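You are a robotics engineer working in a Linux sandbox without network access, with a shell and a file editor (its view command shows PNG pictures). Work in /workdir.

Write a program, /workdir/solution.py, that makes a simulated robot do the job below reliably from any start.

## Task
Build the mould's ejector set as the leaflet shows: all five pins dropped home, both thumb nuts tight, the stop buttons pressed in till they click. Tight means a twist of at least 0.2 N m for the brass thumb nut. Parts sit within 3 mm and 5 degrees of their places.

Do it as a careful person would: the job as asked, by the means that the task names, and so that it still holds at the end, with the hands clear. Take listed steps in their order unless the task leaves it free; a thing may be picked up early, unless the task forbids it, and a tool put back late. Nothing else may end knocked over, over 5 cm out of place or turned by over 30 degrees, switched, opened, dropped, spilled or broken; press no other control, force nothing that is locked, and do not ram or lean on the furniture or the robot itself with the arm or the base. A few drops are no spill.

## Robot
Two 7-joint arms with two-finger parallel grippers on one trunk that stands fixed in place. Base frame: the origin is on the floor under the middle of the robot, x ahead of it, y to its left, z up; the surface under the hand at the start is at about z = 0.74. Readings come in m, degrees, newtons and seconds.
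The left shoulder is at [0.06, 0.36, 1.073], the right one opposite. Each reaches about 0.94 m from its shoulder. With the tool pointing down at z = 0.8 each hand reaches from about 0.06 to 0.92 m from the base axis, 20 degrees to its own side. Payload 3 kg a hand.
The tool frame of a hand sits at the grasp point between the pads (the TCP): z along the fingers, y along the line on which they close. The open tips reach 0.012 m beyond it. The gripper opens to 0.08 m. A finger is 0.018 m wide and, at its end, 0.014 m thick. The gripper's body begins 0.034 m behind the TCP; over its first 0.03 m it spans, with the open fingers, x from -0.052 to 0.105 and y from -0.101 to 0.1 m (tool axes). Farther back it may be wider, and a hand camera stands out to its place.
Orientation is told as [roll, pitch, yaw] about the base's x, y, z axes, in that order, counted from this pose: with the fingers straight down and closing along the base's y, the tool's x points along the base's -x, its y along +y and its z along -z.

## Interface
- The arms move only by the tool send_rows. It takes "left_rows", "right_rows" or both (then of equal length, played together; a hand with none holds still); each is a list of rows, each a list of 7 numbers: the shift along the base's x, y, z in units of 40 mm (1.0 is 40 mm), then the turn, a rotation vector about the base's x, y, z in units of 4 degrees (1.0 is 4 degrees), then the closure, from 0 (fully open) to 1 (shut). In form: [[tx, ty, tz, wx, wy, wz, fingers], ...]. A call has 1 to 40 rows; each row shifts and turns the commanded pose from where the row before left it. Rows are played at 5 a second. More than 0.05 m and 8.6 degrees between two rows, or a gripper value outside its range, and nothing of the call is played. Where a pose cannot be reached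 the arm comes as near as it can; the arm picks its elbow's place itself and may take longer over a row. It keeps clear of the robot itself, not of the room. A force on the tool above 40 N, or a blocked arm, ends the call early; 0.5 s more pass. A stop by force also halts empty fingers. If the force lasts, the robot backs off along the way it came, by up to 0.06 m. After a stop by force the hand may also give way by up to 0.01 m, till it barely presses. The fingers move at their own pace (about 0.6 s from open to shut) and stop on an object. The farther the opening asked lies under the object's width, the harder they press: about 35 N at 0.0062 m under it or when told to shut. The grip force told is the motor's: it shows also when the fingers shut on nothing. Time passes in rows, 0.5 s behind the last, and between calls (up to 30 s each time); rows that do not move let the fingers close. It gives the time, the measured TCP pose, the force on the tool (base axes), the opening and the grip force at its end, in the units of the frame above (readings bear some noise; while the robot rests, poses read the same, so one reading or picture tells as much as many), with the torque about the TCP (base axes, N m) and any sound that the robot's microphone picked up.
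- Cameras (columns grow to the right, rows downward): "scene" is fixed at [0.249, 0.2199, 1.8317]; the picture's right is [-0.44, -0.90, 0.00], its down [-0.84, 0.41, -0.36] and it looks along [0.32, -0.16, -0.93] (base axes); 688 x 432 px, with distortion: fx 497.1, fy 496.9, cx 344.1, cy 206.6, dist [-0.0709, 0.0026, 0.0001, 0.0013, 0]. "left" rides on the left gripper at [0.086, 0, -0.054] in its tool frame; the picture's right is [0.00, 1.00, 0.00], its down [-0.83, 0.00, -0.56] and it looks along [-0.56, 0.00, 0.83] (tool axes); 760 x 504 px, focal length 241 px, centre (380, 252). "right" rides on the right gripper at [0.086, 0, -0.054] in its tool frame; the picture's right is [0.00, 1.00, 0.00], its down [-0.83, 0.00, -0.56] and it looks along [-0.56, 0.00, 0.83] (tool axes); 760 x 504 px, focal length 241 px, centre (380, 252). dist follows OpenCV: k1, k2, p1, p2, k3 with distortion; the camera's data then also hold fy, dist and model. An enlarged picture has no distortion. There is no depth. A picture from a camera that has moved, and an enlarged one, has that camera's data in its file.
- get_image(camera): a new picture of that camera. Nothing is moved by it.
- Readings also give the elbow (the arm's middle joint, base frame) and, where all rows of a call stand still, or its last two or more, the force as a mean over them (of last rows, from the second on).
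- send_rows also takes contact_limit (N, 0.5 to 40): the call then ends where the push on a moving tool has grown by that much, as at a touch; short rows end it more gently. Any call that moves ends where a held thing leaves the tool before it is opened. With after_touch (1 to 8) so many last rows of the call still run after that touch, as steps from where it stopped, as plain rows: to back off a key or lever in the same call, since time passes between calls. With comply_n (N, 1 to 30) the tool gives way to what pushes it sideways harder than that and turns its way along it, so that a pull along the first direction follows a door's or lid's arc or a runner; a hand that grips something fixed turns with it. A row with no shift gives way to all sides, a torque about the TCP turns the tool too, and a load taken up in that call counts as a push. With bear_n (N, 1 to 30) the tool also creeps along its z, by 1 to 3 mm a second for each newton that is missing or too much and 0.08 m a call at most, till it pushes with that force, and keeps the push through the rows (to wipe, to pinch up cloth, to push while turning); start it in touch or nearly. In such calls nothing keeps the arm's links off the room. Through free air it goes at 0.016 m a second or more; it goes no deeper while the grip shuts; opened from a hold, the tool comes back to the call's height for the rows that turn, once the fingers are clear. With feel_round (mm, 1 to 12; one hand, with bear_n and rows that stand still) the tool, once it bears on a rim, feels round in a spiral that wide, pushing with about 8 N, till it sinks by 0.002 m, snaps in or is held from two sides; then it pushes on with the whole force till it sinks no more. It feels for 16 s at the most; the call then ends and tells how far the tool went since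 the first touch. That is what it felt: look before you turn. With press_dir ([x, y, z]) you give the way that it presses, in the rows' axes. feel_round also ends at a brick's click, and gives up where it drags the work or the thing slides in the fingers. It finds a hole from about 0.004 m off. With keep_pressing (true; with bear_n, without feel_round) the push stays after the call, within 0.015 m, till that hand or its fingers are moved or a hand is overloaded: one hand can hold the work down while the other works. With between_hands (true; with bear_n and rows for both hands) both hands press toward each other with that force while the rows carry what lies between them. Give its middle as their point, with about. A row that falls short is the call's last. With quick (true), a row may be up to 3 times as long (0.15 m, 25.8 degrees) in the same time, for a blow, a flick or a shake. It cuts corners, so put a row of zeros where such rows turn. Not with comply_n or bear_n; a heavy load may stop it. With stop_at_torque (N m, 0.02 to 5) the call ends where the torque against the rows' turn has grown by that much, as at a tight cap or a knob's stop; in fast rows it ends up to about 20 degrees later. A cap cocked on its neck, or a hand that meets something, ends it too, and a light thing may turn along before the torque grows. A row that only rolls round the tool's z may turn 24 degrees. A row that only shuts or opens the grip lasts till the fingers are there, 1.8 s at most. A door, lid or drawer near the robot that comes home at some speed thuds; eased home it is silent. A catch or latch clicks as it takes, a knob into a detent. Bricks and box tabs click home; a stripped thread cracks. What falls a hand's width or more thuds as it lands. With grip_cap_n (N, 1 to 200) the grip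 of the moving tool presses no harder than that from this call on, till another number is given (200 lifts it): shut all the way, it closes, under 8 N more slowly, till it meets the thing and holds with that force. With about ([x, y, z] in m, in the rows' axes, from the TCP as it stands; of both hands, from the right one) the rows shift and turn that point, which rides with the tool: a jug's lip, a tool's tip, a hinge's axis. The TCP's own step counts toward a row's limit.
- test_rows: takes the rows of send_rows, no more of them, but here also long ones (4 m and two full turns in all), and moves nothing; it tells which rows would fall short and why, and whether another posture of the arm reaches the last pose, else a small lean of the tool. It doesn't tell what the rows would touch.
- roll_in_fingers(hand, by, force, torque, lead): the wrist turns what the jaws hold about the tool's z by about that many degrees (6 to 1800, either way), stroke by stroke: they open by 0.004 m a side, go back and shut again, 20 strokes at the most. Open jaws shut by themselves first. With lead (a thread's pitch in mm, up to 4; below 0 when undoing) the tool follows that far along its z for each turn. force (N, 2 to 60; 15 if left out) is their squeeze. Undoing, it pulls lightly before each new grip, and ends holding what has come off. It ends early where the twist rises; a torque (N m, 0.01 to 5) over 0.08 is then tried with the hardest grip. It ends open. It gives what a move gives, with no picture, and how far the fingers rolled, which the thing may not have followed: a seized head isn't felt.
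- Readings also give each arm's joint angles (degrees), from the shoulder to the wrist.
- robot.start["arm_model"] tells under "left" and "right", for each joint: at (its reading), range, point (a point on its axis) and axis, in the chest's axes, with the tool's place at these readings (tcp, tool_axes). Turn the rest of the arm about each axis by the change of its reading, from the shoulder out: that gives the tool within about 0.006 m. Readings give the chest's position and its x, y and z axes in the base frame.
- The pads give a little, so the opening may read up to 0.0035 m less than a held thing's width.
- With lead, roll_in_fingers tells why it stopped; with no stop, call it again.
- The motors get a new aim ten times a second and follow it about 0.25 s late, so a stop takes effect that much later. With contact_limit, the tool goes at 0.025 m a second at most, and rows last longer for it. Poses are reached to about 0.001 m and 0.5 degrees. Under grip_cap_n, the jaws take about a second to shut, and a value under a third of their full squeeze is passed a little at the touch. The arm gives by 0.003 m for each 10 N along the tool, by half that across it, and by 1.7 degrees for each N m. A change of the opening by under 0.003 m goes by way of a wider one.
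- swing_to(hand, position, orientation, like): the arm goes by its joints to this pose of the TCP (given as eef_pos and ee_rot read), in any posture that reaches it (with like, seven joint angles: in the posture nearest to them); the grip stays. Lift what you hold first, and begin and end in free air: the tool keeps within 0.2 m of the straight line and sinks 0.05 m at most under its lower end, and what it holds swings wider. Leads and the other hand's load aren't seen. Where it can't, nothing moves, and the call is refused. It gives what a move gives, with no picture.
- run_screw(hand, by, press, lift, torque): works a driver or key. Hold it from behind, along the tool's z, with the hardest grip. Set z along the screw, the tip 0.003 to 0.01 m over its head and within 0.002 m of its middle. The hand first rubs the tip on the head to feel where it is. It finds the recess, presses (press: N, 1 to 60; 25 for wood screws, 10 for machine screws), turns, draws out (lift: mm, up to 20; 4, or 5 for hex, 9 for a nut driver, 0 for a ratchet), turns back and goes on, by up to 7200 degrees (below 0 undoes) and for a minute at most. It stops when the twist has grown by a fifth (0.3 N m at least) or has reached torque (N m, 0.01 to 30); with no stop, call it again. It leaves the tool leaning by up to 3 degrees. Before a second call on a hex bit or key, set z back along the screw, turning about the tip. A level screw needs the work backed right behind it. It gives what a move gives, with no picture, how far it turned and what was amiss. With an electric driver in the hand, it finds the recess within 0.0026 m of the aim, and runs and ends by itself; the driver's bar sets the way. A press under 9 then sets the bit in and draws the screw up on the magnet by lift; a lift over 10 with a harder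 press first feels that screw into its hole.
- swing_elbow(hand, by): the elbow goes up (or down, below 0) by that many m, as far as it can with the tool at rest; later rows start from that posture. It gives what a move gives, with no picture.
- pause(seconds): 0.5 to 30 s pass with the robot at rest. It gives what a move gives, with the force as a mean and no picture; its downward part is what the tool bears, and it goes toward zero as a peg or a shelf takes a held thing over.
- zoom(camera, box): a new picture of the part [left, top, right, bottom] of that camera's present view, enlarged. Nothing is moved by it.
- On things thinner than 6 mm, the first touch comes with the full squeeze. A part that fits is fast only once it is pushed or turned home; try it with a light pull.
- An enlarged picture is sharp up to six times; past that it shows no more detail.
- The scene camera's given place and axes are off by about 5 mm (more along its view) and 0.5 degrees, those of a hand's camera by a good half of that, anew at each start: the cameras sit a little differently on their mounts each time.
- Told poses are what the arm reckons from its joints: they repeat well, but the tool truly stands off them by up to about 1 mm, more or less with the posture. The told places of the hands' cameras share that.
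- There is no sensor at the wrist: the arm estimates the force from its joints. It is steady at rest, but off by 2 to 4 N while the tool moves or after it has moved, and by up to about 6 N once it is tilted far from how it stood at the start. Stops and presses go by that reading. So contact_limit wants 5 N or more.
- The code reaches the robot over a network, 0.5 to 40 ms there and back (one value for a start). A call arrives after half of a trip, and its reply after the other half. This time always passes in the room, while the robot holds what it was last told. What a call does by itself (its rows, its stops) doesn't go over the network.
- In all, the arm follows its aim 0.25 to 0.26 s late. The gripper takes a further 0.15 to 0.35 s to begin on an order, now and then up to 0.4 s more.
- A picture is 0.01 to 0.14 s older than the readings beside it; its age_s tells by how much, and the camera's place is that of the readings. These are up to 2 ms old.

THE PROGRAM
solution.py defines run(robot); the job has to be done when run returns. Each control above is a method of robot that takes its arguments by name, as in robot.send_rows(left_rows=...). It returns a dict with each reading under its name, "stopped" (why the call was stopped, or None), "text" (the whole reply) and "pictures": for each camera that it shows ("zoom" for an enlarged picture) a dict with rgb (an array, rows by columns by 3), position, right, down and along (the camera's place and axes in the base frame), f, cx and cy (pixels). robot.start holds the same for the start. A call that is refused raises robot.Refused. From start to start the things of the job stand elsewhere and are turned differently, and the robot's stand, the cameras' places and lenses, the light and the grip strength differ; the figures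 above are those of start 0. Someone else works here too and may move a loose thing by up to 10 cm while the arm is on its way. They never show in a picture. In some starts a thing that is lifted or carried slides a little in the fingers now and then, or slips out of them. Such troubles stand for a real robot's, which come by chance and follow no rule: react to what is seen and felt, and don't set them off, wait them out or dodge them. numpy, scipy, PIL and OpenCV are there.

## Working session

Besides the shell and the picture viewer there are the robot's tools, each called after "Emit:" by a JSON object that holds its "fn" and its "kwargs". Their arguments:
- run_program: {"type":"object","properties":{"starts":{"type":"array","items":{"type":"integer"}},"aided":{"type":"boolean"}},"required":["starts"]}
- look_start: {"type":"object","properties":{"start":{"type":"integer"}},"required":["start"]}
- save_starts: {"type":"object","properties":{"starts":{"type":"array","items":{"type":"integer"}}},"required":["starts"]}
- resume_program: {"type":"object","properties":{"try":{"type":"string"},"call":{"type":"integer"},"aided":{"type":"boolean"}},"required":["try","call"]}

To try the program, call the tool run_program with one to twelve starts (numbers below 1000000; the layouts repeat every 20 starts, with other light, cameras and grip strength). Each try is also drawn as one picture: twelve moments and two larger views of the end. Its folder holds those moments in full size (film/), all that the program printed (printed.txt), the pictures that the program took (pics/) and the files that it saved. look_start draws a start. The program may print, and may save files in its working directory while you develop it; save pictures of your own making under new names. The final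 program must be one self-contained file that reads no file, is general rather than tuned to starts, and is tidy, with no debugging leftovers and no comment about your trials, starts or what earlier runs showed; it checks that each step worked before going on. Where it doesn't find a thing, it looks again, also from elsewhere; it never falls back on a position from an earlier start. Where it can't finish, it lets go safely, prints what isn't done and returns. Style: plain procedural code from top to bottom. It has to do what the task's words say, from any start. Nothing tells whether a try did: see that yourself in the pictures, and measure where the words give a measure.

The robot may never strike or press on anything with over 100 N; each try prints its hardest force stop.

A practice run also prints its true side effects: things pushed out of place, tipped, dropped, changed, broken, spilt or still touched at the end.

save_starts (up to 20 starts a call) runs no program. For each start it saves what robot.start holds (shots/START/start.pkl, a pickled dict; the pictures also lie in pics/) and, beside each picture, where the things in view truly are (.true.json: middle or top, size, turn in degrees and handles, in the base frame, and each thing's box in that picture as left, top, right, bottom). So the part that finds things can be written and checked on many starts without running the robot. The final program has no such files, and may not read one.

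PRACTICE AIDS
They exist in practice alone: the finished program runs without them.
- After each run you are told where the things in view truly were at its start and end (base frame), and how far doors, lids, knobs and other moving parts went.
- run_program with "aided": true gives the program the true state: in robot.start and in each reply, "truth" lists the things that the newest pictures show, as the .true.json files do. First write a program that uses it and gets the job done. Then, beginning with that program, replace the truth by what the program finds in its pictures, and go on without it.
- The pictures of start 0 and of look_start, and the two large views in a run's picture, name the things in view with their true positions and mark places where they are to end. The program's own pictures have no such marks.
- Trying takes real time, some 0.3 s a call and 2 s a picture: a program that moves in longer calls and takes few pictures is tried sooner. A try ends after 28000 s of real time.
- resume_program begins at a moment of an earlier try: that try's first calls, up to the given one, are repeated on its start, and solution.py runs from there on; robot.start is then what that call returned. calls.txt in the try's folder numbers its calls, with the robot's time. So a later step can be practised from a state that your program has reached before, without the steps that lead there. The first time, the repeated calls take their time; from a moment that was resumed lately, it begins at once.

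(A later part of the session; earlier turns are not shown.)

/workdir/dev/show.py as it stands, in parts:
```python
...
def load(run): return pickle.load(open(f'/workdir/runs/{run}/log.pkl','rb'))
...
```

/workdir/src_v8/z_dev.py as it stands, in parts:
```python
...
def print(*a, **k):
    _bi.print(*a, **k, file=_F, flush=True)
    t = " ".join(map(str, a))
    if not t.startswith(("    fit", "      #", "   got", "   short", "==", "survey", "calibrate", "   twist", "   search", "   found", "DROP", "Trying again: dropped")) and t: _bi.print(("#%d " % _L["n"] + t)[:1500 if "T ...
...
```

```bash
cd /workdir; sed -n 1,330p src/c_see.py
```

```text
# ---------------------------------------------------------------- pictures

def camera_view(picture, tool, correction):
    """A picture's lens with its camera's true place and axes (rows: right, down, along)."""
    axes = CAMERA_AXES @ tool[:3, :3].T
    return {"f": picture["f"], "centre": np.array([picture["cx"], picture["cy"]]),
            "at": apply(tool, CAMERA_AT) + correction[:3] @ axes,
            "axes": Rotation.from_rotvec(correction[3:], degrees=True).as_matrix().T @ axes}


def project(view, points):
    local = (np.asarray(points, float) - view["at"]) @ view["axes"].T
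    return view["centre"] + view["f"] * local[..., :2] / np.maximum(local[..., 2:], 1.0)


def toward(view, pixel, z):
    """The point at height z that a pixel shows."""
    ray = np.r_[pixel - view["centre"], view["f"]] @ view["axes"]
    return view["at"] + ray * (z - view["at"][2]) / min(ray[2], -1e-3)


def sample(image, pixels):
    pixels = np.clip(pixels - 0.5, -9, 9999).astype(np.float32)
    return cv2.remap(image, pixels[..., 0], pixels[..., 1], cv2.INTER_LINEAR)


def cover(mask, view, points):
    """Blanks out of a mask what a convex body hides."""
    hull = cv2.convexHull(np.clip(project(view, points), -5000, 5000).astype(np.int32))
    cv2.fillConvexPoly(mask, hull, 0)


def develop(hand, picture, tool, opening):
    """Makes a view of a picture: colours with the table as grey, and a mask of what the hand leaves free."""
    view = camera_view(picture, tool, world["correction"][hand])
    rgb = np.asarray(picture["rgb"], np.float32)
    if hand not in world["balance"]:
        grey = np.median(rgb[100:300, 150:610].reshape(-1, 3), axis=0)
        world["balance"][hand] = grey.mean() / grey
    free = np.ones(rgb.shape[:2], np.float32)
    for low, high in hand_boxes(opening)[:6] + [((-40, -110, -60), (20, 110, -33))]:
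        cover(free, view, apply(tool, corners(low, high)))
    view.update(rgb=rgb * world["balance"][hand], free=cv2.erode(free, np.ones((7, 7))),
                raw=picture, tool=tool, hand=hand)
    return view


def look(hand, points=None, past_load=True):
    """A new view from a hand's camera, enlarged to show these points if any are given."""
    tool = tool_now(hand)
    if points is None:
        picture = world["robot"].get_image(camera=hand)["pictures"][hand]
    else:
        whole = camera_view(LENS, tool, world["correction"][hand])
        pixels = np.clip(project(whole, points), 0, (760, 480))
        half = np.array([380, 252]) * np.clip((np.ptp(pixels, axis=0) / (760, 504)).max() + 0.03, 1 / 6, 0.99)
        middle = np.clip((pixels.min(0) + pixels.max(0)) / 2, half, (760, 504) - half)
        box = [int(round(v)) for v in (*(middle - half), *(middle + half))]
        picture = world["robot"].zoom(camera=hand, box=box)["pictures"]["zoom"]
    view = develop(hand, picture, tool, opening_now(hand))
    if world["held"] and past_load:
        cover(view["free"], view, around(world["held"]["kind"], tool @ world["held"]["grip"], 1))
    return view


def unhidden(eye, points, blocks):
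    """Which of the points no column hides from an eye."""
    points = np.reshape(points, (-1, 3))
    paths = points + (eye - points) * np.linspace(0.01, 0.7, 40)[:, None, None]
    return np.all([(beyond(paths, block) > 0) | (paths[..., 2] < block[7]) for block in blocks], axis=(0, 1))


def leaflet_corners(pose):
    return apply(pose, [(x, y, z) for x in (-214, 214) for y, z in ((-100, 0), (100, 0), (0, 268))])


def overhead(view, z, step):
    """The view as seen from straight above on the plane at height z: colours, mask, and x, y of each pixel."""
    height, width = view["free"].shape
    seen = np.array([toward(view, (u, v), z)[:2] for u in (0, width) for v in (0, height)])
    drop = view["at"][2] - z
    low = np.maximum.reduce([seen.min(0), view["at"][:2] - 1.1 * drop, TABLE_LOW])
    high = np.minimum.reduce([seen.max(0), view["at"][:2] + 1.1 * drop, TABLE_HIGH])
    high = np.maximum(high, low + 20 * step)
    grid = np.stack(np.meshgrid(np.arange(low[0], high[0], step), np.arange(low[1], high[1], step), [z]), -1)[:, :, 0]
    free = view["free"].copy()
    for leaflet in world["things"]["leaflet"]:
        cover(free, view, leaflet_corners(leaflet))
    pixels = project(view, grid)
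    return sample(view["rgb"], pixels), sample(free, pixels) > 0.99, grid[..., :2]


def in_sight(view, points):
    pixels = project(view, np.reshape(points, (1, -1, 3)))
    return sample(view["free"], pixels)[0] > 0.99


def coloured(rgb, kind):
    """Mask of the pixels that have the colour of this kind of thing."""
    hue, saturation, value = cv2.split(cv2.cvtColor(cv2.GaussianBlur(rgb, (0, 0), 0.8), cv2.COLOR_RGB2HSV))
    if kind in ("core", "rail", "pin", "button"):
        return (saturation < 0.25) | (value * saturation < 25)
    middle, spread, least = {"red": (2, 15, 0.5), "green": (142, 30, 0.35), "spring": (228, 22, 0.45),
                             "rack": (35, 14, 0.36), "nut": (44, 17, 0.48), "sprue": (40, 20, 0.4)}[kind]
    return (abs(wrap(hue - middle)) < spread) & (saturation > least) & (value * saturation > 12)


# ---------------------------------------------------------------- finding things roughly

def blobs(view, kind, z, step=1.0):
    """Patches of a kind's colour on the plane at height z: (middle, length, width, yaw, area, whole in view)."""
    rgb, free, grid = overhead(view, z, step)
    mask = (coloured(rgb, kind) & free).astype(np.uint8)
    mask = cv2.morphologyEx(mask, cv2.MORPH_CLOSE, np.ones((3, 3), np.uint8))
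    inner = cv2.erode(free.astype(np.uint8), np.ones((5, 5), np.uint8), borderValue=0)
    found = []
    for outline in cv2.findContours(mask, cv2.RETR_EXTERNAL, cv2.CHAIN_APPROX_NONE)[0]:
        area = cv2.contourArea(outline) * step ** 2
        if area > 100:
            middle, (a, b), angle = cv2.minAreaRect(outline)
            whole = inner[outline[:, 0, 1], outline[:, 0, 0]].all()
            found.append((grid[0, 0] + step * np.array(middle), step * max(a, b), step * min(a, b),
                          angle if a >= b else angle + 90, area, whole))
    return found


def find_slabs(view, kind, base=TABLE):
    """Plates and the pin block, by their colour and size."""
    length, width, height = SIZE[kind]
    slack = 45 if kind == "rack" else 20
    return [frame(*middle, base, yaw) for middle, long, wide, yaw, area, whole in blobs(view, kind, base + height - 6)
            if whole and -8 < long - length < slack and -8 < wide - width < slack and area > 0.75 * length * width]


def find_springs(view):
    return [frame(*middle, TABLE) for middle, long, wide, _, area, whole in blobs(view, "spring", TABLE + 15)
            if whole and 15 < wide < 28 and long < 60 and area > 200]


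def find_nuts(view):
    """Brass discs of a nut's size with little of that colour round them."""
    rgb, free, grid = overhead(view, TABLE + 12, 1.0)
    brass = coloured(rgb, "nut").astype(np.float32)
    radius = np.hypot(*np.mgrid[-21:22, -21:22])
    ring, outside = (radius > 5) & (radius < 11.5), (radius > 17) & (radius < 21)
    score = cv2.filter2D(brass, -1, ring / ring.sum() - 1.5 * outside / outside.sum())
    inner = cv2.erode(free.astype(np.uint8), np.ones((27, 27), np.uint8), borderValue=0)
    score = cv2.GaussianBlur(score, (0, 0), 1.5) * inner
    return [frame(*grid[i, j], TABLE) for i, j in peaks(score, 0.6, 21)]


def peaks(score, least, apart):
    tops = np.argwhere((score >= cv2.dilate(score, np.ones((apart, apart), np.uint8))) & (score > least))
    kept = []
    for top in tops:
        if all(distance(top, other) > apart / 2 for other in kept):
            kept.append(top)
    return kept


def dark_spots(view, z):
    """Holes of about 10 mm in bare steel at height z."""
    rgb, free, grid = overhead(view, z, 1.0)
    grey = cv2.GaussianBlur(rgb.mean(2), (0, 0), 1.3)
    plain = cv2.GaussianBlur(rgb.min(2) / (rgb.max(2) + 1), (0, 0), 1.3) > 0.7
    steel = grey * plain * free
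    rim = np.min([np.roll(steel, (round(7 * np.cos(a)), round(7 * np.sin(a))), (0, 1))
                  for a in np.arange(8) * np.pi / 4], axis=0)
    score = cv2.GaussianBlur(np.maximum((rim - grey) / (rim + 10), 0) * free, (0, 0), 1.0)
    return np.array([grid[i, j] for i, j in peaks(score, 0.17, 11)]).reshape(-1, 2)


def find_core(view):
    """The bare core plate, by the pattern of its five holes."""
    spots = dark_spots(view, CORE_TOP)
    pattern = [(x, y, 0) for x, y in PIN_HOLES + [(0, 0)]]
    best, least = [], 7.0
    for a, b in itertools.permutations(spots, 2):
        if abs(distance(a, b) - 87) < 4:
            for skew in (-23, 23):
                pose = frame(*(a + b) / 2, TABLE, np.degrees(np.arctan2(*(a - b)[::-1])) + skew)
                misses = np.linalg.norm(apply(pose, pattern)[:, None, :2] - spots, axis=2).min(1)
                if np.sort(misses)[:4].sum() < least:
                    best, least = [pose], np.sort(misses)[:4].sum()
    return best


def find_rails(view):
    """Standing rails: two holes with an even steel strip between them that stands out from its sides."""
    found = []
    grey = view["rgb"].mean(2)
    for a, b in itertools.combinations(dark_spots(view, TABLE + 62), 2):
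        if abs(distance(a, b) - 110) < 4:
            pose = frame(*(a + b) / 2, TABLE, np.degrees(np.arctan2(*(a - b)[::-1])))
            lines = [[(x, y, 62) for x in range(-44, 45, 4)] for y in (-14, -4, 4, 14)]
            shade = np.log(sample(grey, project(view, apply(pose, lines))) + 5)
            steps = np.median(abs(shade[[1, 2]] - shade[[0, 3]]), axis=1)
            if abs(np.diff(shade[1:3])).max() < 0.16 and steps.max() > 0.25:
                found.append(pose)
    return found


def find_leaflet(views):
    """The leaflet's pose, from where its white face borders on darker ground."""
    along = [(x, -96.5, 0) for x in range(-200, 201, 25)]
    slope = np.array([0, 0.342, 0.940])
    sides = [[np.array([s * 210, -96.5, 0]) + k * slope for k in range(15, 280, 30)] for s in (-1, 1)]
    border = np.array(along + sides[0] + sides[1])
    inward = np.array([slope] * len(along) + [(1, 0, 0)] * len(sides[0]) + [(-1, 0, 0)] * len(sides[1]))
    shades = [np.log(cv2.GaussianBlur(view["rgb"].min(2), (0, 0), 1.0) + 10) for view in views]
    best = np.array([950.0, 0.0, -90.0])
    for span, step, gap in (((300, 420, 44), (12, 30, 4), 14), ((16, 40, 5), (3, 5, 1), 6)):
        axes = [np.arange(b - s, b + s + 0.1, d) for b, s, d in zip(best, span, step)]
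        places = np.stack(np.meshgrid(axes[0], axes[1], [TABLE]), -1).reshape(-1, 1, 3)
        top = -np.inf
        for yaw in axes[2]:
            score = 0
            for view, shade in zip(views, shades):
                inner, outer = (project(view, places + apply(frame(0, 0, 0, yaw), border + s * gap * inward))
                                for s in (1, -1))
                seen = sample(view["free"], inner) * sample(view["free"], outer) > 0.99
                score = score + (np.clip(sample(shade, inner) - sample(shade, outer), -0.6, 0.6) * seen).sum(1)
            if score.max() > top:
                top, best = score.max(), np.array([*places[score.argmax(), 0, :2], yaw])
    return frame(best[0], best[1], TABLE, best[2]), top


def find(view, kind):
    """The poses of the things of a kind that stand loose in this view."""
    if kind in ("red", "green", "rack"):
        found = find_slabs(view, kind)
    else:
        found = {"core": find_core, "rail": find_rails, "spring": find_springs, "nut": find_nuts}[kind](view)
    if kind in FIXTURES:
        return found
    fixed = obstacles(but=movables() + [("leaflet", pose) for pose in loose("leaflet")])
    top = [(share * SIZE[kind][0], 0, SIZE[kind][2]) for share in (-0.367, 0, 0.367)]
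    return [pose for pose in found if unhidden(view["at"], apply(pose, top), fixed).all()]


def turned_like(pose, other):
    """The same pose or its twin, half a turn round, whichever is nearer to another."""
    return pose if abs(wrap(heading(pose) - heading(other))) < 90 else pose @ frame(0, 0, 0, 180)


def buttons_in_front(view, rack):
    """The pin block's pose, turned so that the black buttons are where its frame has them."""
    red, near = view["rgb"][..., 0].copy(), range(-12, 13, 3)
    spots = [(x + dx, y + dy, 49) for x, y in RACK_SLOTS["button"] for dx in near for dy in near]
    return min((rack, rack @ frame(0, 0, 0, 180)),
               key=lambda twin: np.sort(sample(red, project(view, [apply(twin, spots)]))[0])[:30].mean())


def notice(view, kinds=FREE_STANDING):
    """Brings what is known of the loose things up to date with a view."""
    for kind in kinds:
        known, found = world["things"][kind], find(view, kind)
        if kind == "core" and known:
            continue
        if kind == "rack":
            fits = [fit(view, kind, pose, (18, 18, 0, 4, 0, 0)) for pose in found]
            found = [pose for pose, share in fits
                     if share > (0.6 if known and same_place(kind, pose, known[0]) else 0.25)]
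            found = [turned_like(pose, known[0]) if known else buttons_in_front(view, pose) for pose in found]
        found = [new for new in found if all(upright(old) for old in known if same_place(kind, old, new))]
        others = [old for old in known if not any(same_place(kind, old, new) for new in found)]
        others.sort(key=lambda old: in_sight(view, around(kind, old, 5)).all())
        world["things"][kind] = (found + others)[:wanted(kind)]


# ---------------------------------------------------------------- measuring things closely

def edges(kind, pose, eye):
    """Points on a thing's edges as seen from eye, and the edges' directions there, in its own frame."""
    found, eye = [], apply(inverse(pose), eye)
    facing = np.degrees(np.arctan2(eye[1], eye[0]))

    def line(a, b, count):
        a, b = np.array(a, float), np.array(b, float)
        found.extend((a + (b - a) * (k + 0.5) / count, (b - a) / np.linalg.norm(b - a)) for k in range(count))

    def rim(x, y, z, radius, count, span=360.0):
        for angle in np.radians(facing + span * ((np.arange(count) + 0.5) / count - 0.5)):
            cos, sin = np.cos(angle), np.sin(angle)
            found.append(((x + radius * cos, y + radius * sin, z), (-sin, cos, 0)))

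    def flanks(radius, z0, z1, count):
        for side in (-1, 1):
            angle = np.radians(facing) + side * np.arccos(min(radius / max(np.hypot(eye[0], eye[1]), 1e-6), 1))
            x, y = radius * np.cos(angle), radius * np.sin(angle)
            line((x, y, z0), (x, y, z1), count)

    length, _, height = SIZE[kind]
    up, lying = pose[2, :3], abs(pose[2, 2]) < 0.7
    if kind in HEADED:
        for radius, z0, z1 in HEADED[kind]:
            for z in (z0, z1):
                rim(0, 0, z, radius - 0.7 * (radius > 12 and (eye[2] > z) == (z == z1)), int(8 + 3 * radius))
            flanks(radius, z0, z1, int((z1 - z0) * 0.6 * np.hypot(eye[0], eye[1]) / np.linalg.norm(eye)))
        if kind == "nut":
            rim(0, 0, height * (eye[2] > 0), 3.5, 18)
        points, ways = (np.array(some, float) for some in zip(*found))
        paths = points + (eye - points) / np.linalg.norm(eye) * np.arange(1, 30)[:, None, None]
        off_axis = np.hypot(paths[..., 0], paths[..., 1])
        inside = [(off_axis < radius - 0.1) & (abs(2 * paths[..., 2] - z0 - z1) < z1 - z0 - 0.2)
                  for radius, z0, z1 in HEADED[kind]]
        shown = ~np.any(inside, axis=(0, 1))
        return points[shown], ways[shown]
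    if kind in ROUND:
        rim(0, 0, height, length / 2, 40)
    else:
        box = corners(*bounds(kind))
        face = box[np.sort(np.argsort(box @ (up * (abs(up) == abs(up).max())))[4:])][[0, 1, 3, 2, 0]]
        face -= 0.15 * (kind == "rail") * np.sign(face - face[:4].mean(0))
        for a, b in zip(face, face[1:]):
            line(a, b, max(10, int(np.linalg.norm(b - a) / 5)))
    circles = {"core": [(x, y, 4.7) for x, y in PIN_HOLES] + [(0, 0, 5.7)],
               "red": [(x, y, 7.7) for x, y in PIN_HOLES] + [(0, 0, 8.7)] + [(x, y, 5.5) for x, y in POSTS],
               "green": ([(x, y, 5.4) for x, y in POSTS] + [(x, y, 3.5) for x, y in STUDS]
                         + [(x, y, 3.2) for x, y in BUTTON_HOLES]),
               "rail": [(55, 0, 4.6), (-55, 0, 4.6)]}
    for x, y, radius in [] if lying else circles.get(kind, []):
        rim(x, y, height, radius, 24)
    for x, y in DOWELS if kind == "core" else []:
        rim(x, y, height + 14, 3.3, 16)
    if kind in PINS and np.hypot(eye[0], eye[1]) > 0.45 * (eye[2] - height):
        rim(0, 0, 82, length / 2, 16, 160)
        rim(0, 0, 0.5, length / 2 - 3.5, 12, 130)
        flanks(length / 2 - 3, 3, 70, 16)
    return np.array([point for point, _ in found], float), np.array([way for _, way in found], float)
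```

```bash
cd /workdir; sed -n 330,640p src/c_see.py
```

```text
    return np.array([point for point, _ in found], float), np.array([way for _, way in found], float)


def hole_pixel(view, point):
    """Where in the picture the middle of a dark hole near this point is, or None if it is not round and dark."""
    grey = view["rgb"].mean(2)
    offsets = np.stack(np.meshgrid(*[np.arange(-9, 9.1, 0.25)] * 2, [0]), -1)[:, :, 0]
    radius = np.linalg.norm(offsets, axis=2)
    for _ in range(4):
        patch = sample(grey, project(view, point + offsets))
        dark, bright = np.median(patch[radius < 2.5]), np.median(patch[(radius > 7) & (radius < 9)])
        weight = np.clip((0.7 * bright + 0.3 * dark - patch) / (0.4 * (bright - dark) + 1e-6), 0, 1) * (radius < 7.5)
        if dark > 0.6 * bright or weight.sum() < 500:
            return None
        point = point + (weight[..., None] * offsets).sum((0, 1)) / weight.sum()
    return project(view, point) if weight[radius > 6.8].sum() < 10 else None


def slopes(rgb, blur):
    """A picture's gradients across and down for each colour, and the brightness to measure them by."""
    rgb = cv2.GaussianBlur(rgb, (0, 0), blur)
    level = (cv2.GaussianBlur(rgb.max(2), (0, 0), 2 * blur) + 25) / (1.25 * np.hypot(blur, 1.0))
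    return cv2.Sobel(rgb, cv2.CV_32F, 1, 0, ksize=1), cv2.Sobel(rgb, cv2.CV_32F, 0, 1, ksize=1), level


def steepness(gradients, pixels, normals):
    step = sample(gradients[0], pixels) * normals[..., :1] + sample(gradients[1], pixels) * normals[..., 1:]
    return np.linalg.norm(step, axis=-1)


def fit(view, kind, pose, spans, about=None):
    """Moves a thing's pose till its edges lie on the picture's; returns it and the share of edges met.

    spans says how far it may shift and turn (x, y, z, yaw, pitch, roll) in the frame `about`, a level
    one at its middle unless given. Edges behind the hand or another thing are left out.
    """
    about = frame(*middle_of(kind, pose)) if about is None else about
    spans = np.array(spans, float)
    points, ways = edges(kind, pose, view["at"])
    shown = unhidden(view["at"], apply(pose, points), obstacles(but=[(kind, pose)]))
    if shown.sum() < 12:
        return pose, 0.0
    points, ways, free = points[shown], ways[shown], view["free"]
    local = apply(inverse(about) @ pose, points)
    way = project(view, apply(pose, points + 0.1 * ways)) - project(view, apply(pose, points))
    normals = way[:, ::-1] * (1, -1) / (np.linalg.norm(way, axis=1, keepdims=True) + 1e-9)
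    per_mm = view["f"] / np.maximum((apply(pose, points) - view["at"]) @ view["axes"][2], 20)

    def pixels_at(shifts):
        turns = Rotation.from_euler("xyz", shifts[:, :2:-1], degrees=True).as_matrix()
        return project(view, apply(about, local @ turns.transpose(0, 2, 1) + shifts[:, None, :3]))

    lever = np.r_[1, 1, 1, [np.radians(np.linalg.norm(local, axis=1).max())] * 3]
    shift, reach = np.zeros(6), np.where(spans * lever > 1.5, spans, 0)
    while (reach * lever).max() > 1.0:
        step = max((reach * lever).max() / 8, 0.5)
        axes = [s + np.linspace(-r, r, 2 * int(np.ceil(r * k / step)) + 1) for s, r, k in zip(shift, reach, lever)]
        shifts = np.stack(np.meshgrid(*axes), -1).reshape(-1, 6)
        gradients, scores = slopes(view["rgb"], max(0.45 * step * np.median(per_mm), 0.8)), []
        for some in np.array_split(shifts, len(shifts) // 1000 + 1):
            pixels = pixels_at(some)
            strength = steepness(gradients, pixels, normals) / (sample(gradients[2], pixels) + 1e-6)
            scores.append(np.where(sample(free, pixels) > 0.99, strength / (strength + 0.2), 0.25).mean(1))
        shift = shifts[np.concatenate(scores).argmax()]
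        reach = np.minimum(reach, 1.5 * step / lever) * (step > 0.6)

    gradients, movable, share = slopes(view["rgb"], 0.9), spans > 0, 0.0
    grain = np.median(np.linalg.norm(gradients[0], axis=2) / gradients[2])
    for reach in (1.2, 0.7, 0.5):
        pixels = pixels_at(shift[None])[0]
        offsets = np.maximum(reach * per_mm, 2.0)[:, None] * np.linspace(-1, 1, 41)
        strength = steepness(gradients, pixels[:, None] + offsets[..., None] * normals[:, None], normals[:, None])
        strength /= sample(gradients[2], pixels[:, None]) + 1e-6
        best = strength.argmax(1)
        peak = strength.max(1)
        tops = np.maximum(strength - 0.8 * peak[:, None], 0) * (abs(np.arange(41) - best[:, None]) < 8) + 1e-12
        targets = pixels + ((tops * offsets).sum(1) / tops.sum(1))[:, None] * normals
        visible = sample(free, pixels[None])[0] > 0.99
        met = visible & (best > 0) & (best < 40) & (peak > max(0.1, 3.5 * grain))
        if met.sum() < 12:
            return pose, 0.0

        def misses(values):
            shift[movable] = values
            return ((pixels_at(shift[None])[0] - targets) * normals).sum(1) / per_mm

        weights = met * peak / (peak + 0.15)
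        solved = least_squares(lambda v: np.r_[weights * misses(v), 0.15 * v / spans[movable]], shift[movable],
                               loss="cauchy", f_scale=0.15)
        if (abs(solved.x) > 1.5 * spans[movable] + 1).any():
            return pose, 0.0
        close = met & (abs(misses(solved.x)) < np.maximum(0.45, 0.8 / per_mm))
        share = close.sum() / max(visible.sum(), 0.3 * len(shown))
    return about @ frame(*shift) @ inverse(about) @ pose, share


def likeness(view, kind, pose):
    """How clearly a picture shows the edges of a thing in this pose, and how long they are in it."""
    points, ways = edges(kind, pose, view["at"])
    pixels = project(view, apply(pose, points))[None]
    along = project(view, apply(pose, points + ways)) - pixels[0]
    length = np.linalg.norm(along, axis=1) + 1e-9
    gradients = slopes(view["rgb"], max(0.3 * view["f"] / np.linalg.norm(pose[:3, 3] - view["at"]), 0.5))
    across, lengthwise = (steepness(gradients, pixels, way / length[:, None])[0]
                          for way in (along[:, ::-1] * (1, -1), along))
    clarity = np.maximum(across - lengthwise, 0) / (across + 0.05 * sample(gradients[2], pixels)[0] + 1e-9)
    shown = unhidden(view["at"], apply(pose, points), obstacles(but=[(kind, other) for other in loose(kind)]))
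    return np.average((clarity - 0.35) * shown * in_sight(view, apply(pose, points)), weights=length), length.sum()


def patches(view, kind):
    """The convex outlines, in pixels, of the patches of a kind's colour."""
    mask = (coloured(view["rgb"], kind) * view["free"]).astype(np.uint8)
    mask = cv2.morphologyEx(mask, cv2.MORPH_OPEN, np.ones((3, 3), np.uint8))
    gap = 2 * int(view["f"] / 200) + 3
    mask = cv2.morphologyEx(mask, cv2.MORPH_CLOSE, np.ones((gap, gap), np.uint8))
    outlines = cv2.findContours(mask, cv2.RETR_EXTERNAL, cv2.CHAIN_APPROX_SIMPLE)[0]
    return [cv2.convexHull(outline)[:, 0] + 0.5 for outline in outlines if cv2.contourArea(outline) > 60]


def fit_outline(view, kind, pose, outline, movable):
    """Moves a painted part's pose till it fills an outline; returns it and the mean misfit."""
    ways, body = compass(48), corners(*bounds(kind))
    if kind == "spring":
        body = np.array([(r * x, r * y, z) for r, z in ((8.5, 0), (10, 2), (10, 28), (8.5, 30)) for x, y in ways.T])
    about, shift = frame(*middle_of(kind, pose)), np.zeros(6)
    per_mm = view["f"] / max((about[:3, 3] - view["at"]) @ view["axes"][2], 20)
    inner = cv2.erode(view["free"], np.ones((9, 9)), borderValue=0)
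    shown = sample(inner, outline[(outline @ ways).argmax(0)][None])[0] > 0.99
    outermost = apply(pose, body)[(project(view, apply(pose, body)) @ ways).argmax(0)]
    shown &= unhidden(view["at"], outermost, obstacles(but=[(kind, other) for other in loose(kind)]))
    if shown.sum() < 18:
        return pose, np.inf

    def moved(values):
        shift[movable] = values
        return about @ frame(*shift) @ inverse(about) @ pose

    def misses(values):
        reach = (project(view, apply(moved(values), body)) @ ways).max(0) - (outline @ ways).max(0)
        return np.r_[reach[shown] / per_mm, 0.01 * values]

    solved = least_squares(misses, np.zeros(len(movable)), loss="soft_l1", f_scale=0.4, max_nfev=30)
    return moved(solved.x), abs(solved.fun[:shown.sum()]).mean()


def refine(view, kind, pose, reach):
    """A loose part's exact pose in a close view, or None if it is not within reach of where it was."""
    turns = kind not in ROUND or not upright(pose)
    level = abs(pose[2, :3]).max() > 0.999
    if kind == "spring" or (kind in PAINTED and not level):
        middle = project(view, middle_of(kind, pose))
        outlines = sorted(patches(view, kind), key=lambda outline: distance(outline.mean(0), middle))
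        if not outlines:
            return None
        seen, misfit = fit_outline(view, kind, pose, outlines[0], [0, 1, 3][:2 + turns])
        return seen if misfit < 0.8 and distance(seen[:, 3], pose[:, 3]) < 2 * reach else None
    seen, share = fit(view, kind, pose, (reach, reach, 0, turns * 0.6 * reach, 0, 0))
    if kind in HEADED:
        return seen if share > 0.6 or likeness(view, kind, seen)[0] > 0.2 else None
    return seen if share > (0.6 if kind == "rail" else 0.45) else None


# ---------------------------------------------------------------- finding a part that has strayed

def grounds():
    """The heights of the flat tops on which a part could have landed."""
    tops = [pose[2, 3] + SIZE[kind][2] for kind, pose in bodies()
            if kind in ("core", "rack", "red", "green") and upright(pose)]
    return sorted({TABLE, *np.round(tops)})


def study(view, kind, outline, blocks):
    """The pose of the painted part that fills an outline: at rest on something flat, or else leaning."""
    middle, (a, b), angle = cv2.minAreaRect(outline.astype(np.float32))
    way = np.array([np.cos(np.radians(angle + 90 * (a < b))), np.sin(np.radians(angle + 90 * (a < b)))])
    options = [(None, np.inf)]
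    for ground, (rest, (_, _, height)) in itertools.product(grounds(), RESTS[kind].items()):
        point, ahead = (toward(view, middle + k * way, ground + height) for k in (0, 1))
        if abs(ground_at(point, blocks) - ground) < 2:
            turns = kind not in ROUND or rest != "upright"
            pose = resting(kind, rest, *point[:2], ground, turns * np.degrees(np.arctan2(*(ahead - point)[1::-1])))
            options.append(fit_outline(view, kind, pose, outline, [0, 1, 3][:2 + turns]))
    pose, misfit = min(options, key=lambda option: option[1])
    if pose is not None and kind != "spring" and (misfit > 0.8 or refine(view, kind, pose, 3) is None):
        pose, misfit = fit_outline(view, kind, pose, outline, [0, 1, 2, 3, 4, 5])
    return pose if misfit < 1 and middle_of(kind, pose)[2] > TABLE else None


def hunt(view, kind, rest, ground, step=1.2, sight=(0, 0, 1)):
    """The poses, best first, at which a view shows edges like those of a part in this rest on this ground.

    sight points from the part toward the camera.
    """
    sight, plane = np.divide(sight, sight[2]), min(2 * RESTS[kind][rest][2], 8 if kind in ROUND else np.inf)
    rgb, free, grid = overhead(view, ground + plane, step)
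    across, down, level = slopes(rgb, 1.0)
    steep = np.array([np.linalg.norm(down * cos - across * sin, axis=2) / level
                      for cos, sin in compass(24).T[:12].tolist()])
    steep = np.maximum(steep - np.roll(steep, 6, 0), 0)
    border = int(max(SIZE[kind]) * (1 + np.linalg.norm(sight[:2])) / step)
    steep = np.pad(steep / (steep + 0.15) * free, ((0, 0), (border, border), (border, border))).astype(np.float32)
    best, turn = np.zeros(free.shape, np.float32), np.zeros(free.shape)
    for yaw in range(0, 180, 2) if kind not in ROUND else range(0, 360, 6 if rest in ("lying", "leaning") else 360):
        pose = resting(kind, rest, 0, 0, -plane, yaw)
        points, ways = edges(kind, pose, 1e4 * sight)
        points, ways = (some - some[:, 2:] * sight for some in (apply(pose, points), ways @ pose[:3, :3].T))
        places = np.round(points / step).astype(int) + border
        lines = np.round(np.degrees(np.arctan2(ways[:, 1], ways[:, 0])) / 15).astype(int) % 12
        weights = np.linalg.norm(ways, axis=1) / np.linalg.norm(ways, axis=1).sum()
        score = sum(weight * steep[k, y:y + free.shape[0], x:x + free.shape[1]]
                    for k, weight, (x, y, _) in zip(lines, weights.tolist(), places))
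        turn[score > best] = yaw
        best = np.maximum(best, score)
    found = sorted(peaks(best, 0.3, 11), key=lambda top: -best[tuple(top)])
    return [resting(kind, rest, *grid[i, j], ground, turn[i, j]) for i, j in found[:6]]


def lumps(view, kind, ground):
    """Points over a ground that have edges all round them at a nut's or button's radius, as (score, point)."""
    rgb, free, grid = overhead(view, ground + 8, 1.0)
    across, down, level = slopes(rgb, 1.0)
    radius, sides = SIZE[kind][0] // 2, []
    for cos, sin in compass(16).T.tolist():
        outward = across * cos + down * sin
        steep = np.linalg.norm(np.maximum(outward, 0) if kind == "button" else outward, axis=2) / level * free
        steep = np.max([np.roll(steep, (-round(r * sin), -round(r * cos)), (0, 1))
                        for r in range(radius * 7 // 8, radius + 4)], axis=0)
        sides.append(steep / (steep + 0.3))
    score = cv2.GaussianBlur(np.sort(sides, axis=0)[:8].mean(0), (0, 0), 1.0)
    return [(score[i, j], np.array([*grid[i, j], ground + 8])) for i, j in peaks(score, 0.4, 15)]


def identify(hand, kind, point):
    """The pose of the nut or button at one of those points, from an enlarged picture; None if there is none."""
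    view, options = look(hand, point + corners([-22] * 3, [22] * 3)), []
    guesses = [hunt(view, kind, rest, point[2] - 8, 0.6, view["at"] - point)
               for rest in RESTS[kind] if rest != "tipping"]
    for poses in guesses + [homes(kind)]:
        for pose in [pose for pose in poses if distance(middle_of(kind, pose), point) < 20][:2]:
            pose = fit(view, kind, pose, (1.5, 1.5, 0, 6 * (abs(pose[2, 2]) < 0.99), 0, 0))[0]
            options.append((*likeness(view, kind, pose), pose))
    clarity, _, pose = max(options, key=lambda option: option[0] * option[1], default=(0, 0, None))
    return pose if clarity > 0.2 and has_colour(view, kind, pose) else None


def has_colour(view, kind, pose):
    """Whether the top of a thing in this pose has the colour of its kind."""
    rim = apply(pose, edges(kind, pose, middle_of(kind, pose) + (0, 0, 1e4))[0])
    return coloured(sample(view["rgb"], project(view, [0.7 * rim + 0.3 * rim.mean(0)])), kind).mean() > 0.55


def has_space(kind, pose, blocks):
    """Whether a part could be in this pose without cutting into a known thing."""
    return gaps(apply(pose, box_points(*bounds(kind), 10)), blocks[blocks[:, 7] < summit(kind, pose) - 6]).min() > -7


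def examine(view, kind):
    """The exact poses of the parts of a kind that lie loose in a close view, however and on whatever."""
    blocks = obstacles(but=[(kind, pose) for pose in loose(kind)])
    if kind in PAINTED:
        view = dict(view, free=view["free"].copy())
        for name, place in world["built"]:
            if name == kind:
                cover(view["free"], view, around(kind, seat(place)))
        options = [study(view, kind, outline, blocks) for outline in patches(view, kind)]
    else:
        rough = homes(kind)
        for ground, rest in itertools.product(grounds(), RESTS[kind]) if kind == "rail" else []:
            rough += [pose for pose in hunt(view, kind, rest, ground) if (rest != "on_end" or ground == TABLE)
                      and abs(ground_at(middle_of(kind, pose), blocks) - ground) < 2 and has_space(kind, pose, blocks)]
        turn, least = (0, 0.5) if kind in ROUND else (2, 0.8)
        fits = [fit(view, kind, pose, (3, 3, 0, turn, 0, 0)) for pose in rough if has_colour(view, kind, pose)]
        options = [pose for pose, share in sorted(fits, key=lambda option: -option[1]) if share > least]
    if kind in HEADED:
        spots = sorted((spot for ground in grounds() for spot in lumps(view, kind, ground)), key=lambda spot: -spot[0])
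        spots = [point for _, point in spots if abs(ground_at(point, blocks) + 8 - point[2]) < 2
                 and unhidden(view["at"], point + (0, 0, 5), blocks).all()
                 and has_colour(view, kind, about_middle(kind, *point))]
        options += [identify(view["hand"], kind, point) for point in spots[:4]]
    found = []
    for pose in options:
        if pose is None or (pose[:2, 3] < TABLE_LOW).any() or (pose[:2, 3] > TABLE_HIGH).any():
            continue
        if unhidden(view["at"], middle_of(kind, pose) + (0, 0, 5), blocks).all():
            found.append(pose)
            blocks = np.r_[blocks, columns(kind, frame(0, 0, 20) @ pose)]
    return found


def confirm(view, kind, pose, reach):
    """A loose part's exact pose. If it is not there as thought, notes what the view shows instead.

    A part that has been doubted, looked for and found in the same place again is trusted.
    """
    seen = refine(view, kind, pose, reach)
    forget(kind, pose)
    shown = examine(view, kind) if seen is None else [seen]
    trusted = abs(middle_of(kind, pose) - world["doubted"]).max() < 5
    if trusted and not any(same_place(kind, pose, other) for other in shown):
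        shown.append(pose)
    for found in shown:
        remember(kind, found)
        twin = min(twins(kind, found), key=lambda twin: abs(twin - pose)[:3, :3].sum())
        if seen is None and abs(around(kind, twin) - around(kind, pose)).max() < 2 * reach:
            seen = twin
    if seen is None:
        world["lost_at"] = world["doubted"] = middle_of(kind, pose)
        world["failed"].append((view["hand"], view["tool"]))
        raise Mishap("the %s is not where it was" % kind)
    return seen
```

```bash
cd /workdir; ls dev; cat dev/show.py; ls runs | tr '\n' ' '; cat runs/051_start141/pics/282_zoom.json; sed -n 81,108p src/z_dev.py
```

```text
ba.py
ba2.py
ba3.py
calR.pkl
calls.py
crops.py
ed.py
ex.py
f.sh
final_048.py
final_051.py
hand.py
idlib.py
lay.py
layouts.pkl
lib0.py
lib1.py
mask.py
mk.py
mkid.py
mont.py
multi.py
nut.py
nut2.py
nut3.py
nut4.py
pts.py
raw.py
reach.pkl
reach.py
show.py
slips.py
t1.py
t10.py
t11.py
t12.py
t13.py
t14.py
t15.py
t16.py
t17.py
t18.py
t19.py
t2.py
t20.py
t21.py
t22.py
t23.py
t24.py
t25.py
t26.py
t27.py
t28.py
t29.py
t3.py
t30.py
t31.py
t32.py
t33.py
t34.py
t35.py
t36.py
t4.py
t40.py
t41.py
t42.py
t5.py
t50.py
t51.py
t52.py
t53.py
t54.py
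t6.py
t7.py
t8.py
t9.py
truth.py
unused.py
why.py
x_btn.py
x_cal.py
x_drag.py
x_drop.py
x_feel.py
x_near.py
x_nut.py
x_nut2.py
x_slip.py
xs.py
"""show.py RUN cols scale n1 n2 ... : pictures by call number with the fits drawn"""
import pickle,sys,glob,cv2,numpy as np
sys.path.insert(0,'/workdir/dev')
from mont import mont
exec(''.join(open(f).read() for f in sorted(glob.glob('/workdir/src/[a-y]_*.py'))))
np.set_printoptions(precision=2,suppress=True,linewidth=170)
def load(run): return pickle.load(open(f'/workdir/runs/{run}/log.pkl','rb'))
def getview(run,L,n,corr=None):
    _,_,hand,pic,tool,op,c,bal=[e for e in L['log'] if e[0]=='view' and e[1]==n][0]
    fs=sorted((f for f in glob.glob(f'/workdir/runs/{run}/pics/*.png') if not f.split('/')[-1].startswith('000_')),key=lambda f:int(f.split('/')[-1].split('_')[0]))
    order=[e[1] for e in L['log'] if e[0]=='call' and e[2] in('zoom','get_image')]
    f=fs[len(fs)-len(order)+order.index(n)]
    pic=dict(pic,rgb=cv2.imread(f)[...,::-1].copy())
    world.setdefault('correction',{})[hand]=c if corr is None else corr; world.setdefault('balance',{})[hand]=bal
    world.setdefault('things',{k:[] for k in SIZE}); world.setdefault('built',[]); world.setdefault('racked',{})
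    return develop(hand,pic,tool,op)
def draw(im,v,kind,pose,col,r=1):
    P,_=edges(kind,pose,v['at'])
    for q in project(v,apply(pose,P)): cv2.circle(im,(int((q[0]-.5)*8),int((q[1]-.5)*8)),int(8*r),col,-1,cv2.LINE_AA,3)
if __name__=='__main__':
    run=sys.argv[1]; L=load(run); ims=[]; ns=list(map(int,sys.argv[4:]))
    for n in ns:
        v=getview(run,L,n); im=v['raw']['rgb'].copy()
        for e in L['log']:
            if e[0]=='fit' and e[1]==n:
                draw(im,v,e[2],e[3],(255,255,0)); draw(im,v,e[2],e[7],(0,255,255),1.5)
        ims.append(im)
    mont(ims,int(sys.argv[2]),'/workdir/pics/m.png',float(sys.argv[3]),ns)
002_start0 003_start0 004_start0 005_start0 006_start0 007_start0 008_start0 009_start0 010_start0 011_start0 012_start0 013_start0 014_start0 015_start0 016_start0 017_start0 017_start1 017_start2 017_start3 017_start4 017_start5 017_start6 017_start7 017_start8 017_start9 018_start0 019_start1 019_start2 019_start3 020_start1 021_start10 021_start11 021_start12 021_start13 021_start14 021_start15 021_start4 021_start5 021_start6 021_start7 021_start8 021_start9 022_start11 022_start12 022_start9 023_start13 023_start16 023_start17 023_start18 023_start4 023_start6 024_start22 024_start23 024_start24 024_start26 024_start27 024_start32 024_start33 024_start34 024_start36 024_start37 024_start38 024_start39 025_start22 025_start24 025_start27 025_start34 025_start39 026_start23 026_start33 026_start58 027_start19 027_start20 027_start21 027_start24 027_start25 027_start28 027_start29 027_start30 027_start31 027_start32 027_start33 027_start58 028_start0 028_start1 028_start2 028_start3 028_start4 028_start5 028_start6 028_start7 028_start8 028_start9 029_start10 029_start11 029_start12 029_start13 029_start14 029_start15 029_start16 029_start2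 029_start5 029_start9 030_start35 030_start40 030_start41 030_start42 030_start43 030_start44 030_start45 030_start46 030_start47 030_start48 030_start49 030_start57 031_start0 031_start1 031_start10 031_start11 031_start2 031_start3 031_start4 031_start5 031_start6 031_start7 031_start8 031_start9 032_start0 032_start1 032_start10 032_start11 032_start2 032_start3 032_start4 032_start5 032_start6 032_start7 032_start8 032_start9 033_start0 033_start1 033_start10 033_start11 033_start2 033_start3 033_start4 033_start5 033_start6 033_start7 033_start8 033_start9 034_start0 035_start0 035_start1 035_start2 035_start3 035_start4 035_start5 035_start6 035_start7 035_start8 035_start9 036_start0 036_start28 037_start9 038_start10 038_start11 038_start12 038_start13 038_start14 038_start15 039_start50 039_start51 039_start52 039_start53 039_start54 039_start55 039_start56 039_start59 039_start60 039_start61 039_start62 039_start63 040_start63 040_start64 040_start65 040_start66 040_start67 040_start68 040_start69 040_start70 040_start71 040_start72 040_start73 040_start74 041_start73 042_start75 042_start76 042_start77 042_start78 042_start79 042_start80 042_start81 042_start82 042_start83 042_start84 042_start85 042_start86 043_start75 044_start87 044_start88 044_start89 044_start90 044_start91 044_start92 044_start93 044_start94 044_start95 044_start96 044_start97 044_start98 045_start100 045_start101 045_start102 045_start103 045_start104 045_start105 045_start106 045_start107 045_start111 045_start115 045_start118 045_start99 046_start76 046_start82 046_start96 047_start76 047_start80 047_start82 047_start96 048_start119 048_start120 048_start121 048_start122 048_start123 048_start124 048_start125 048_start126 048_start127 048_start128 048_start129 048_start130 049_start121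 050_start121 050_start129 050_start68 051_start131 051_start132 051_start133 051_start134 051_start135 051_start136 051_start137 051_start138 051_start139 051_start140 051_start141 051_start142 052_start141 {"position": [0.426, -0.2836, 0.8396], "right": [0.1767, 0.9843, -0.0059], "down": [0.8168, -0.1433, 0.5588], "along": [0.5492, -0.1036, -0.8293], "f": 1189.4, "cx": 380.0, "cy": 103.9, "age_s": 0.056}    print("    fit #%d identify" % _L["n"], kind, point.round(), None if out is None else (rest_of(kind, out), middle_of(kind, out).round())); return out
_search = search
def search(kind, **k):
    _L["snap"][_L["n"]] = _copy.deepcopy({k: v for k, v in world.items() if k not in ("robot", "reading")})
    print("   search #%d" % _L["n"], kind, world["lost_at"].round()); _search(kind, **k); print("   found #%d" % _L["n"], [(rest_of(kind, p), middle_of(kind, p).round()) for p in loose(kind)])
_give_up = give_up
def give_up(trouble):
    print(_tb.format_exc()); _give_up(trouble)
_run = run
_RESUME = None
def run(robot):
    global set_up, survey, calibrate, STEPS
    if _RESUME:
        _start, _s, _c = set_up, survey, calibrate
        def set_up(r):
            _start(r); world.update(_pk.loads(_RESUME[1])); _L["n"] = _RESUME[0]
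        def survey(*a, **k):
            globals()["survey"] = _s
        def calibrate(h): pass
        STEPS = [s for s in STEPS if s not in _pk.loads(_RESUME[1])["built"]]
    try:
        _run(_Robot(robot))
    except Exception:
        print(_tb.format_exc())
    finally:
        _pk.dump(_L, open("log.pkl", "wb"))
    print("calls", _L["n"], "cpu %.0f" % _time.process_time(), "built", len(world["built"]))
    print(("." * 99 + "\n") * 0, end="")
```

```bash
cd /workdir; cat dev/idlib.py dev/mkid.py | head -80; nproc; python3 - <<'EOF'
import pickle,glob,collections,numpy as np
c=collections.Counter()
for d in sorted(glob.glob('runs/0[34]*'))+sorted(glob.glob('runs/05*')):
    try: L=pickle.load(open(d+'/log.pkl','rb'))
    except Exception: continue
    for e in L['log']:
        if e[0]=='fit' and e[2] in('nut','button'):
            z=e[3][2,2]
            c[(e[2],tuple(np.round(e[4][:1])),'up' if z>0.99 else 'down' if z<-0.99 else 'side', round(e[3][2,3]/30))]+=1
for k in sorted(c): print(k,c[k])
EOF
```

```text
import sys; sys.path.insert(0,'/workdir/dev')
from t3 import *
import copy,collections
D=pickle.load(open('/tmp/id.pkl','rb'))
def use(d):
    world.update(copy.deepcopy(d['world'])); v=dict(d['view']); v['rgb']=v['rgb'].astype(np.float32); v['free']=v['free'].astype(np.float32); return v
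def truth_rest(d):
    t=d['truth']
    if t is None: return 'none'
    if d['kind']=='button' and abs(t['centre'][2]-0.780)<0.002: return 'slot'
    if abs(1000*t['centre'][2]-d['point'][2])>6: return 'other'
    return 'upright' if t['tilt']<10 else 'on_head' if t['tilt']>170 else 'lying' if t['tilt']>80 else 'leaning'
def crop(d,pose=None,size=200):
    v=use(d); im=(255*(np.clip(v['rgb'],0,255)/255)**0.65).astype(np.uint8)
    if pose is not None: draw(im,v,d['kind'],pose,(0,255,255),1.5)
    p=project(v,d['point']); r=int(24*v['f']/((d['point']-v['at'])@v['axes'][2]))
    return cv2.resize(cv2.getRectSubPix(im,(2*r,2*r),(float(p[0]),float(p[1]))),(size,size),interpolation=cv2.INTER_AREA)
if __name__=='__main__':
    C=collections.Counter((d['kind'],truth_rest(d),'none' if d['out'] is None else rest_of(d['kind'],d['out'])) for d in D)
    for k in sorted(C): print(k,C[k])
    bad=[(i,d) for i,d in enumerate(D) if truth_rest(d) not in('slot',) and truth_rest(d)!=('none' if d['out'] is None else rest_of(d['kind'],d['out']))]
    seen=set(); B=[]
    for i,d in bad:
        k=(d['run'],tuple(np.round(d['point']/25)))
        if k not in seen: seen.add(k); B.append((i,d))
    B=B[:56]
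    mont([crop(d,d['out'],190) for i,d in B],8,'/workdir/pics/m.png',1.0,['%d %s>%s'%(i,truth_rest(d)[:4],'none' if d['out'] is None else rest_of(d['kind'],d['out'])[:4]) for i,d in B])
"""collects the identify zooms with their truth"""
import sys; sys.path.insert(0,'/workdir/dev')
from t3 import *
import copy,os
D=[]
for run in sorted(r for g in sys.argv[1:] for r in glob.glob('/workdir/runs/'+g)):
    run=run.split('/')[-1]; L=load(run)
    for e in L['log']:
        if e[0]=='identify':
            _,n,kind,point,out,w=e; world.update(copy.deepcopy(w)); v=getview(run,L,n)
            T=[t for c in L['log'] if c[0]=='call' and c[1]==n for t in c[4].get('truth',[]) if NAME[kind] in t['name']]
            q=project(v,point); T=[t for t in T if np.linalg.norm(project(v,1000*np.array(t['centre']))-q)<14*v['f']/np.linalg.norm(point-v['at'])]
            v['rgb']=v['rgb'].astype(np.float16); v['free']=v['free'].astype(np.uint8); v['raw']={k:x for k,x in v['raw'].items() if k!='rgb'}
            D.append(dict(run=run,n=n,kind=kind,point=point,out=out,world=w,view=v,truth=T[0] if T else None))
pickle.dump(D,open('/tmp/id.pkl','wb')); print(len(D))
2
('button', (np.int64(2),), 'up', 26) 219
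('button', (np.int64(3),), 'down', 25) 39
('button', (np.int64(3),), 'down', 27) 3
('button', (np.int64(3),), 'down', 30) 3
('button', (np.int64(3),), 'side', 25) 58
('button', (np.int64(3),), 'side', 26) 7
('button', (np.int64(3),), 'side', 29) 1
('button', (np.int64(3),), 'up', 25) 35
('button', (np.int64(3),), 'up', 26) 750
('button', (np.int64(3),), 'up', 27) 2
('button', (np.int64(3),), 'up', 29) 171
('button', (np.int64(4),), 'up', 25) 1
('button', (np.int64(4),), 'up', 26) 21
('button', (np.int64(8),), 'down', 25) 40
('button', (np.int64(8),), 'down', 27) 3
('button', (np.int64(8),), 'down', 30) 19
('button', (np.int64(8),), 'side', 25) 85
('button', (np.int64(8),), 'side', 26) 21
('button', (np.int64(8),), 'side', 27) 1
('button', (np.int64(8),), 'side', 29) 12
('button', (np.int64(8),), 'up', 25) 38
('button', (np.int64(8),), 'up', 26) 6
('button', (np.int64(8),), 'up', 29) 4
('nut', (np.int64(3),), 'down', 25) 16
('nut', (np.int64(3),), 'down', 28) 1
('nut', (np.int64(3),), 'side', 25) 10
('nut', (np.int64(3),), 'up', 25) 319
('nut', (np.int64(3),), 'up', 26) 11
('nut', (np.int64(3),), 'up', 27) 2
('nut', (np.int64(3),), 'up', 29) 224
('nut', (np.int64(8),), 'down', 25) 17
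('nut', (np.int64(8),), 'down', 28) 13
('nut', (np.int64(8),), 'side', 25) 10
('nut', (np.int64(8),), 'side', 26) 1
('nut', (np.int64(8),), 'up', 25) 348
('nut', (np.int64(8),), 'up', 26) 9
('nut', (np.int64(8),), 'up', 27) 3
('nut', (np.int64(8),), 'up', 29) 15
```

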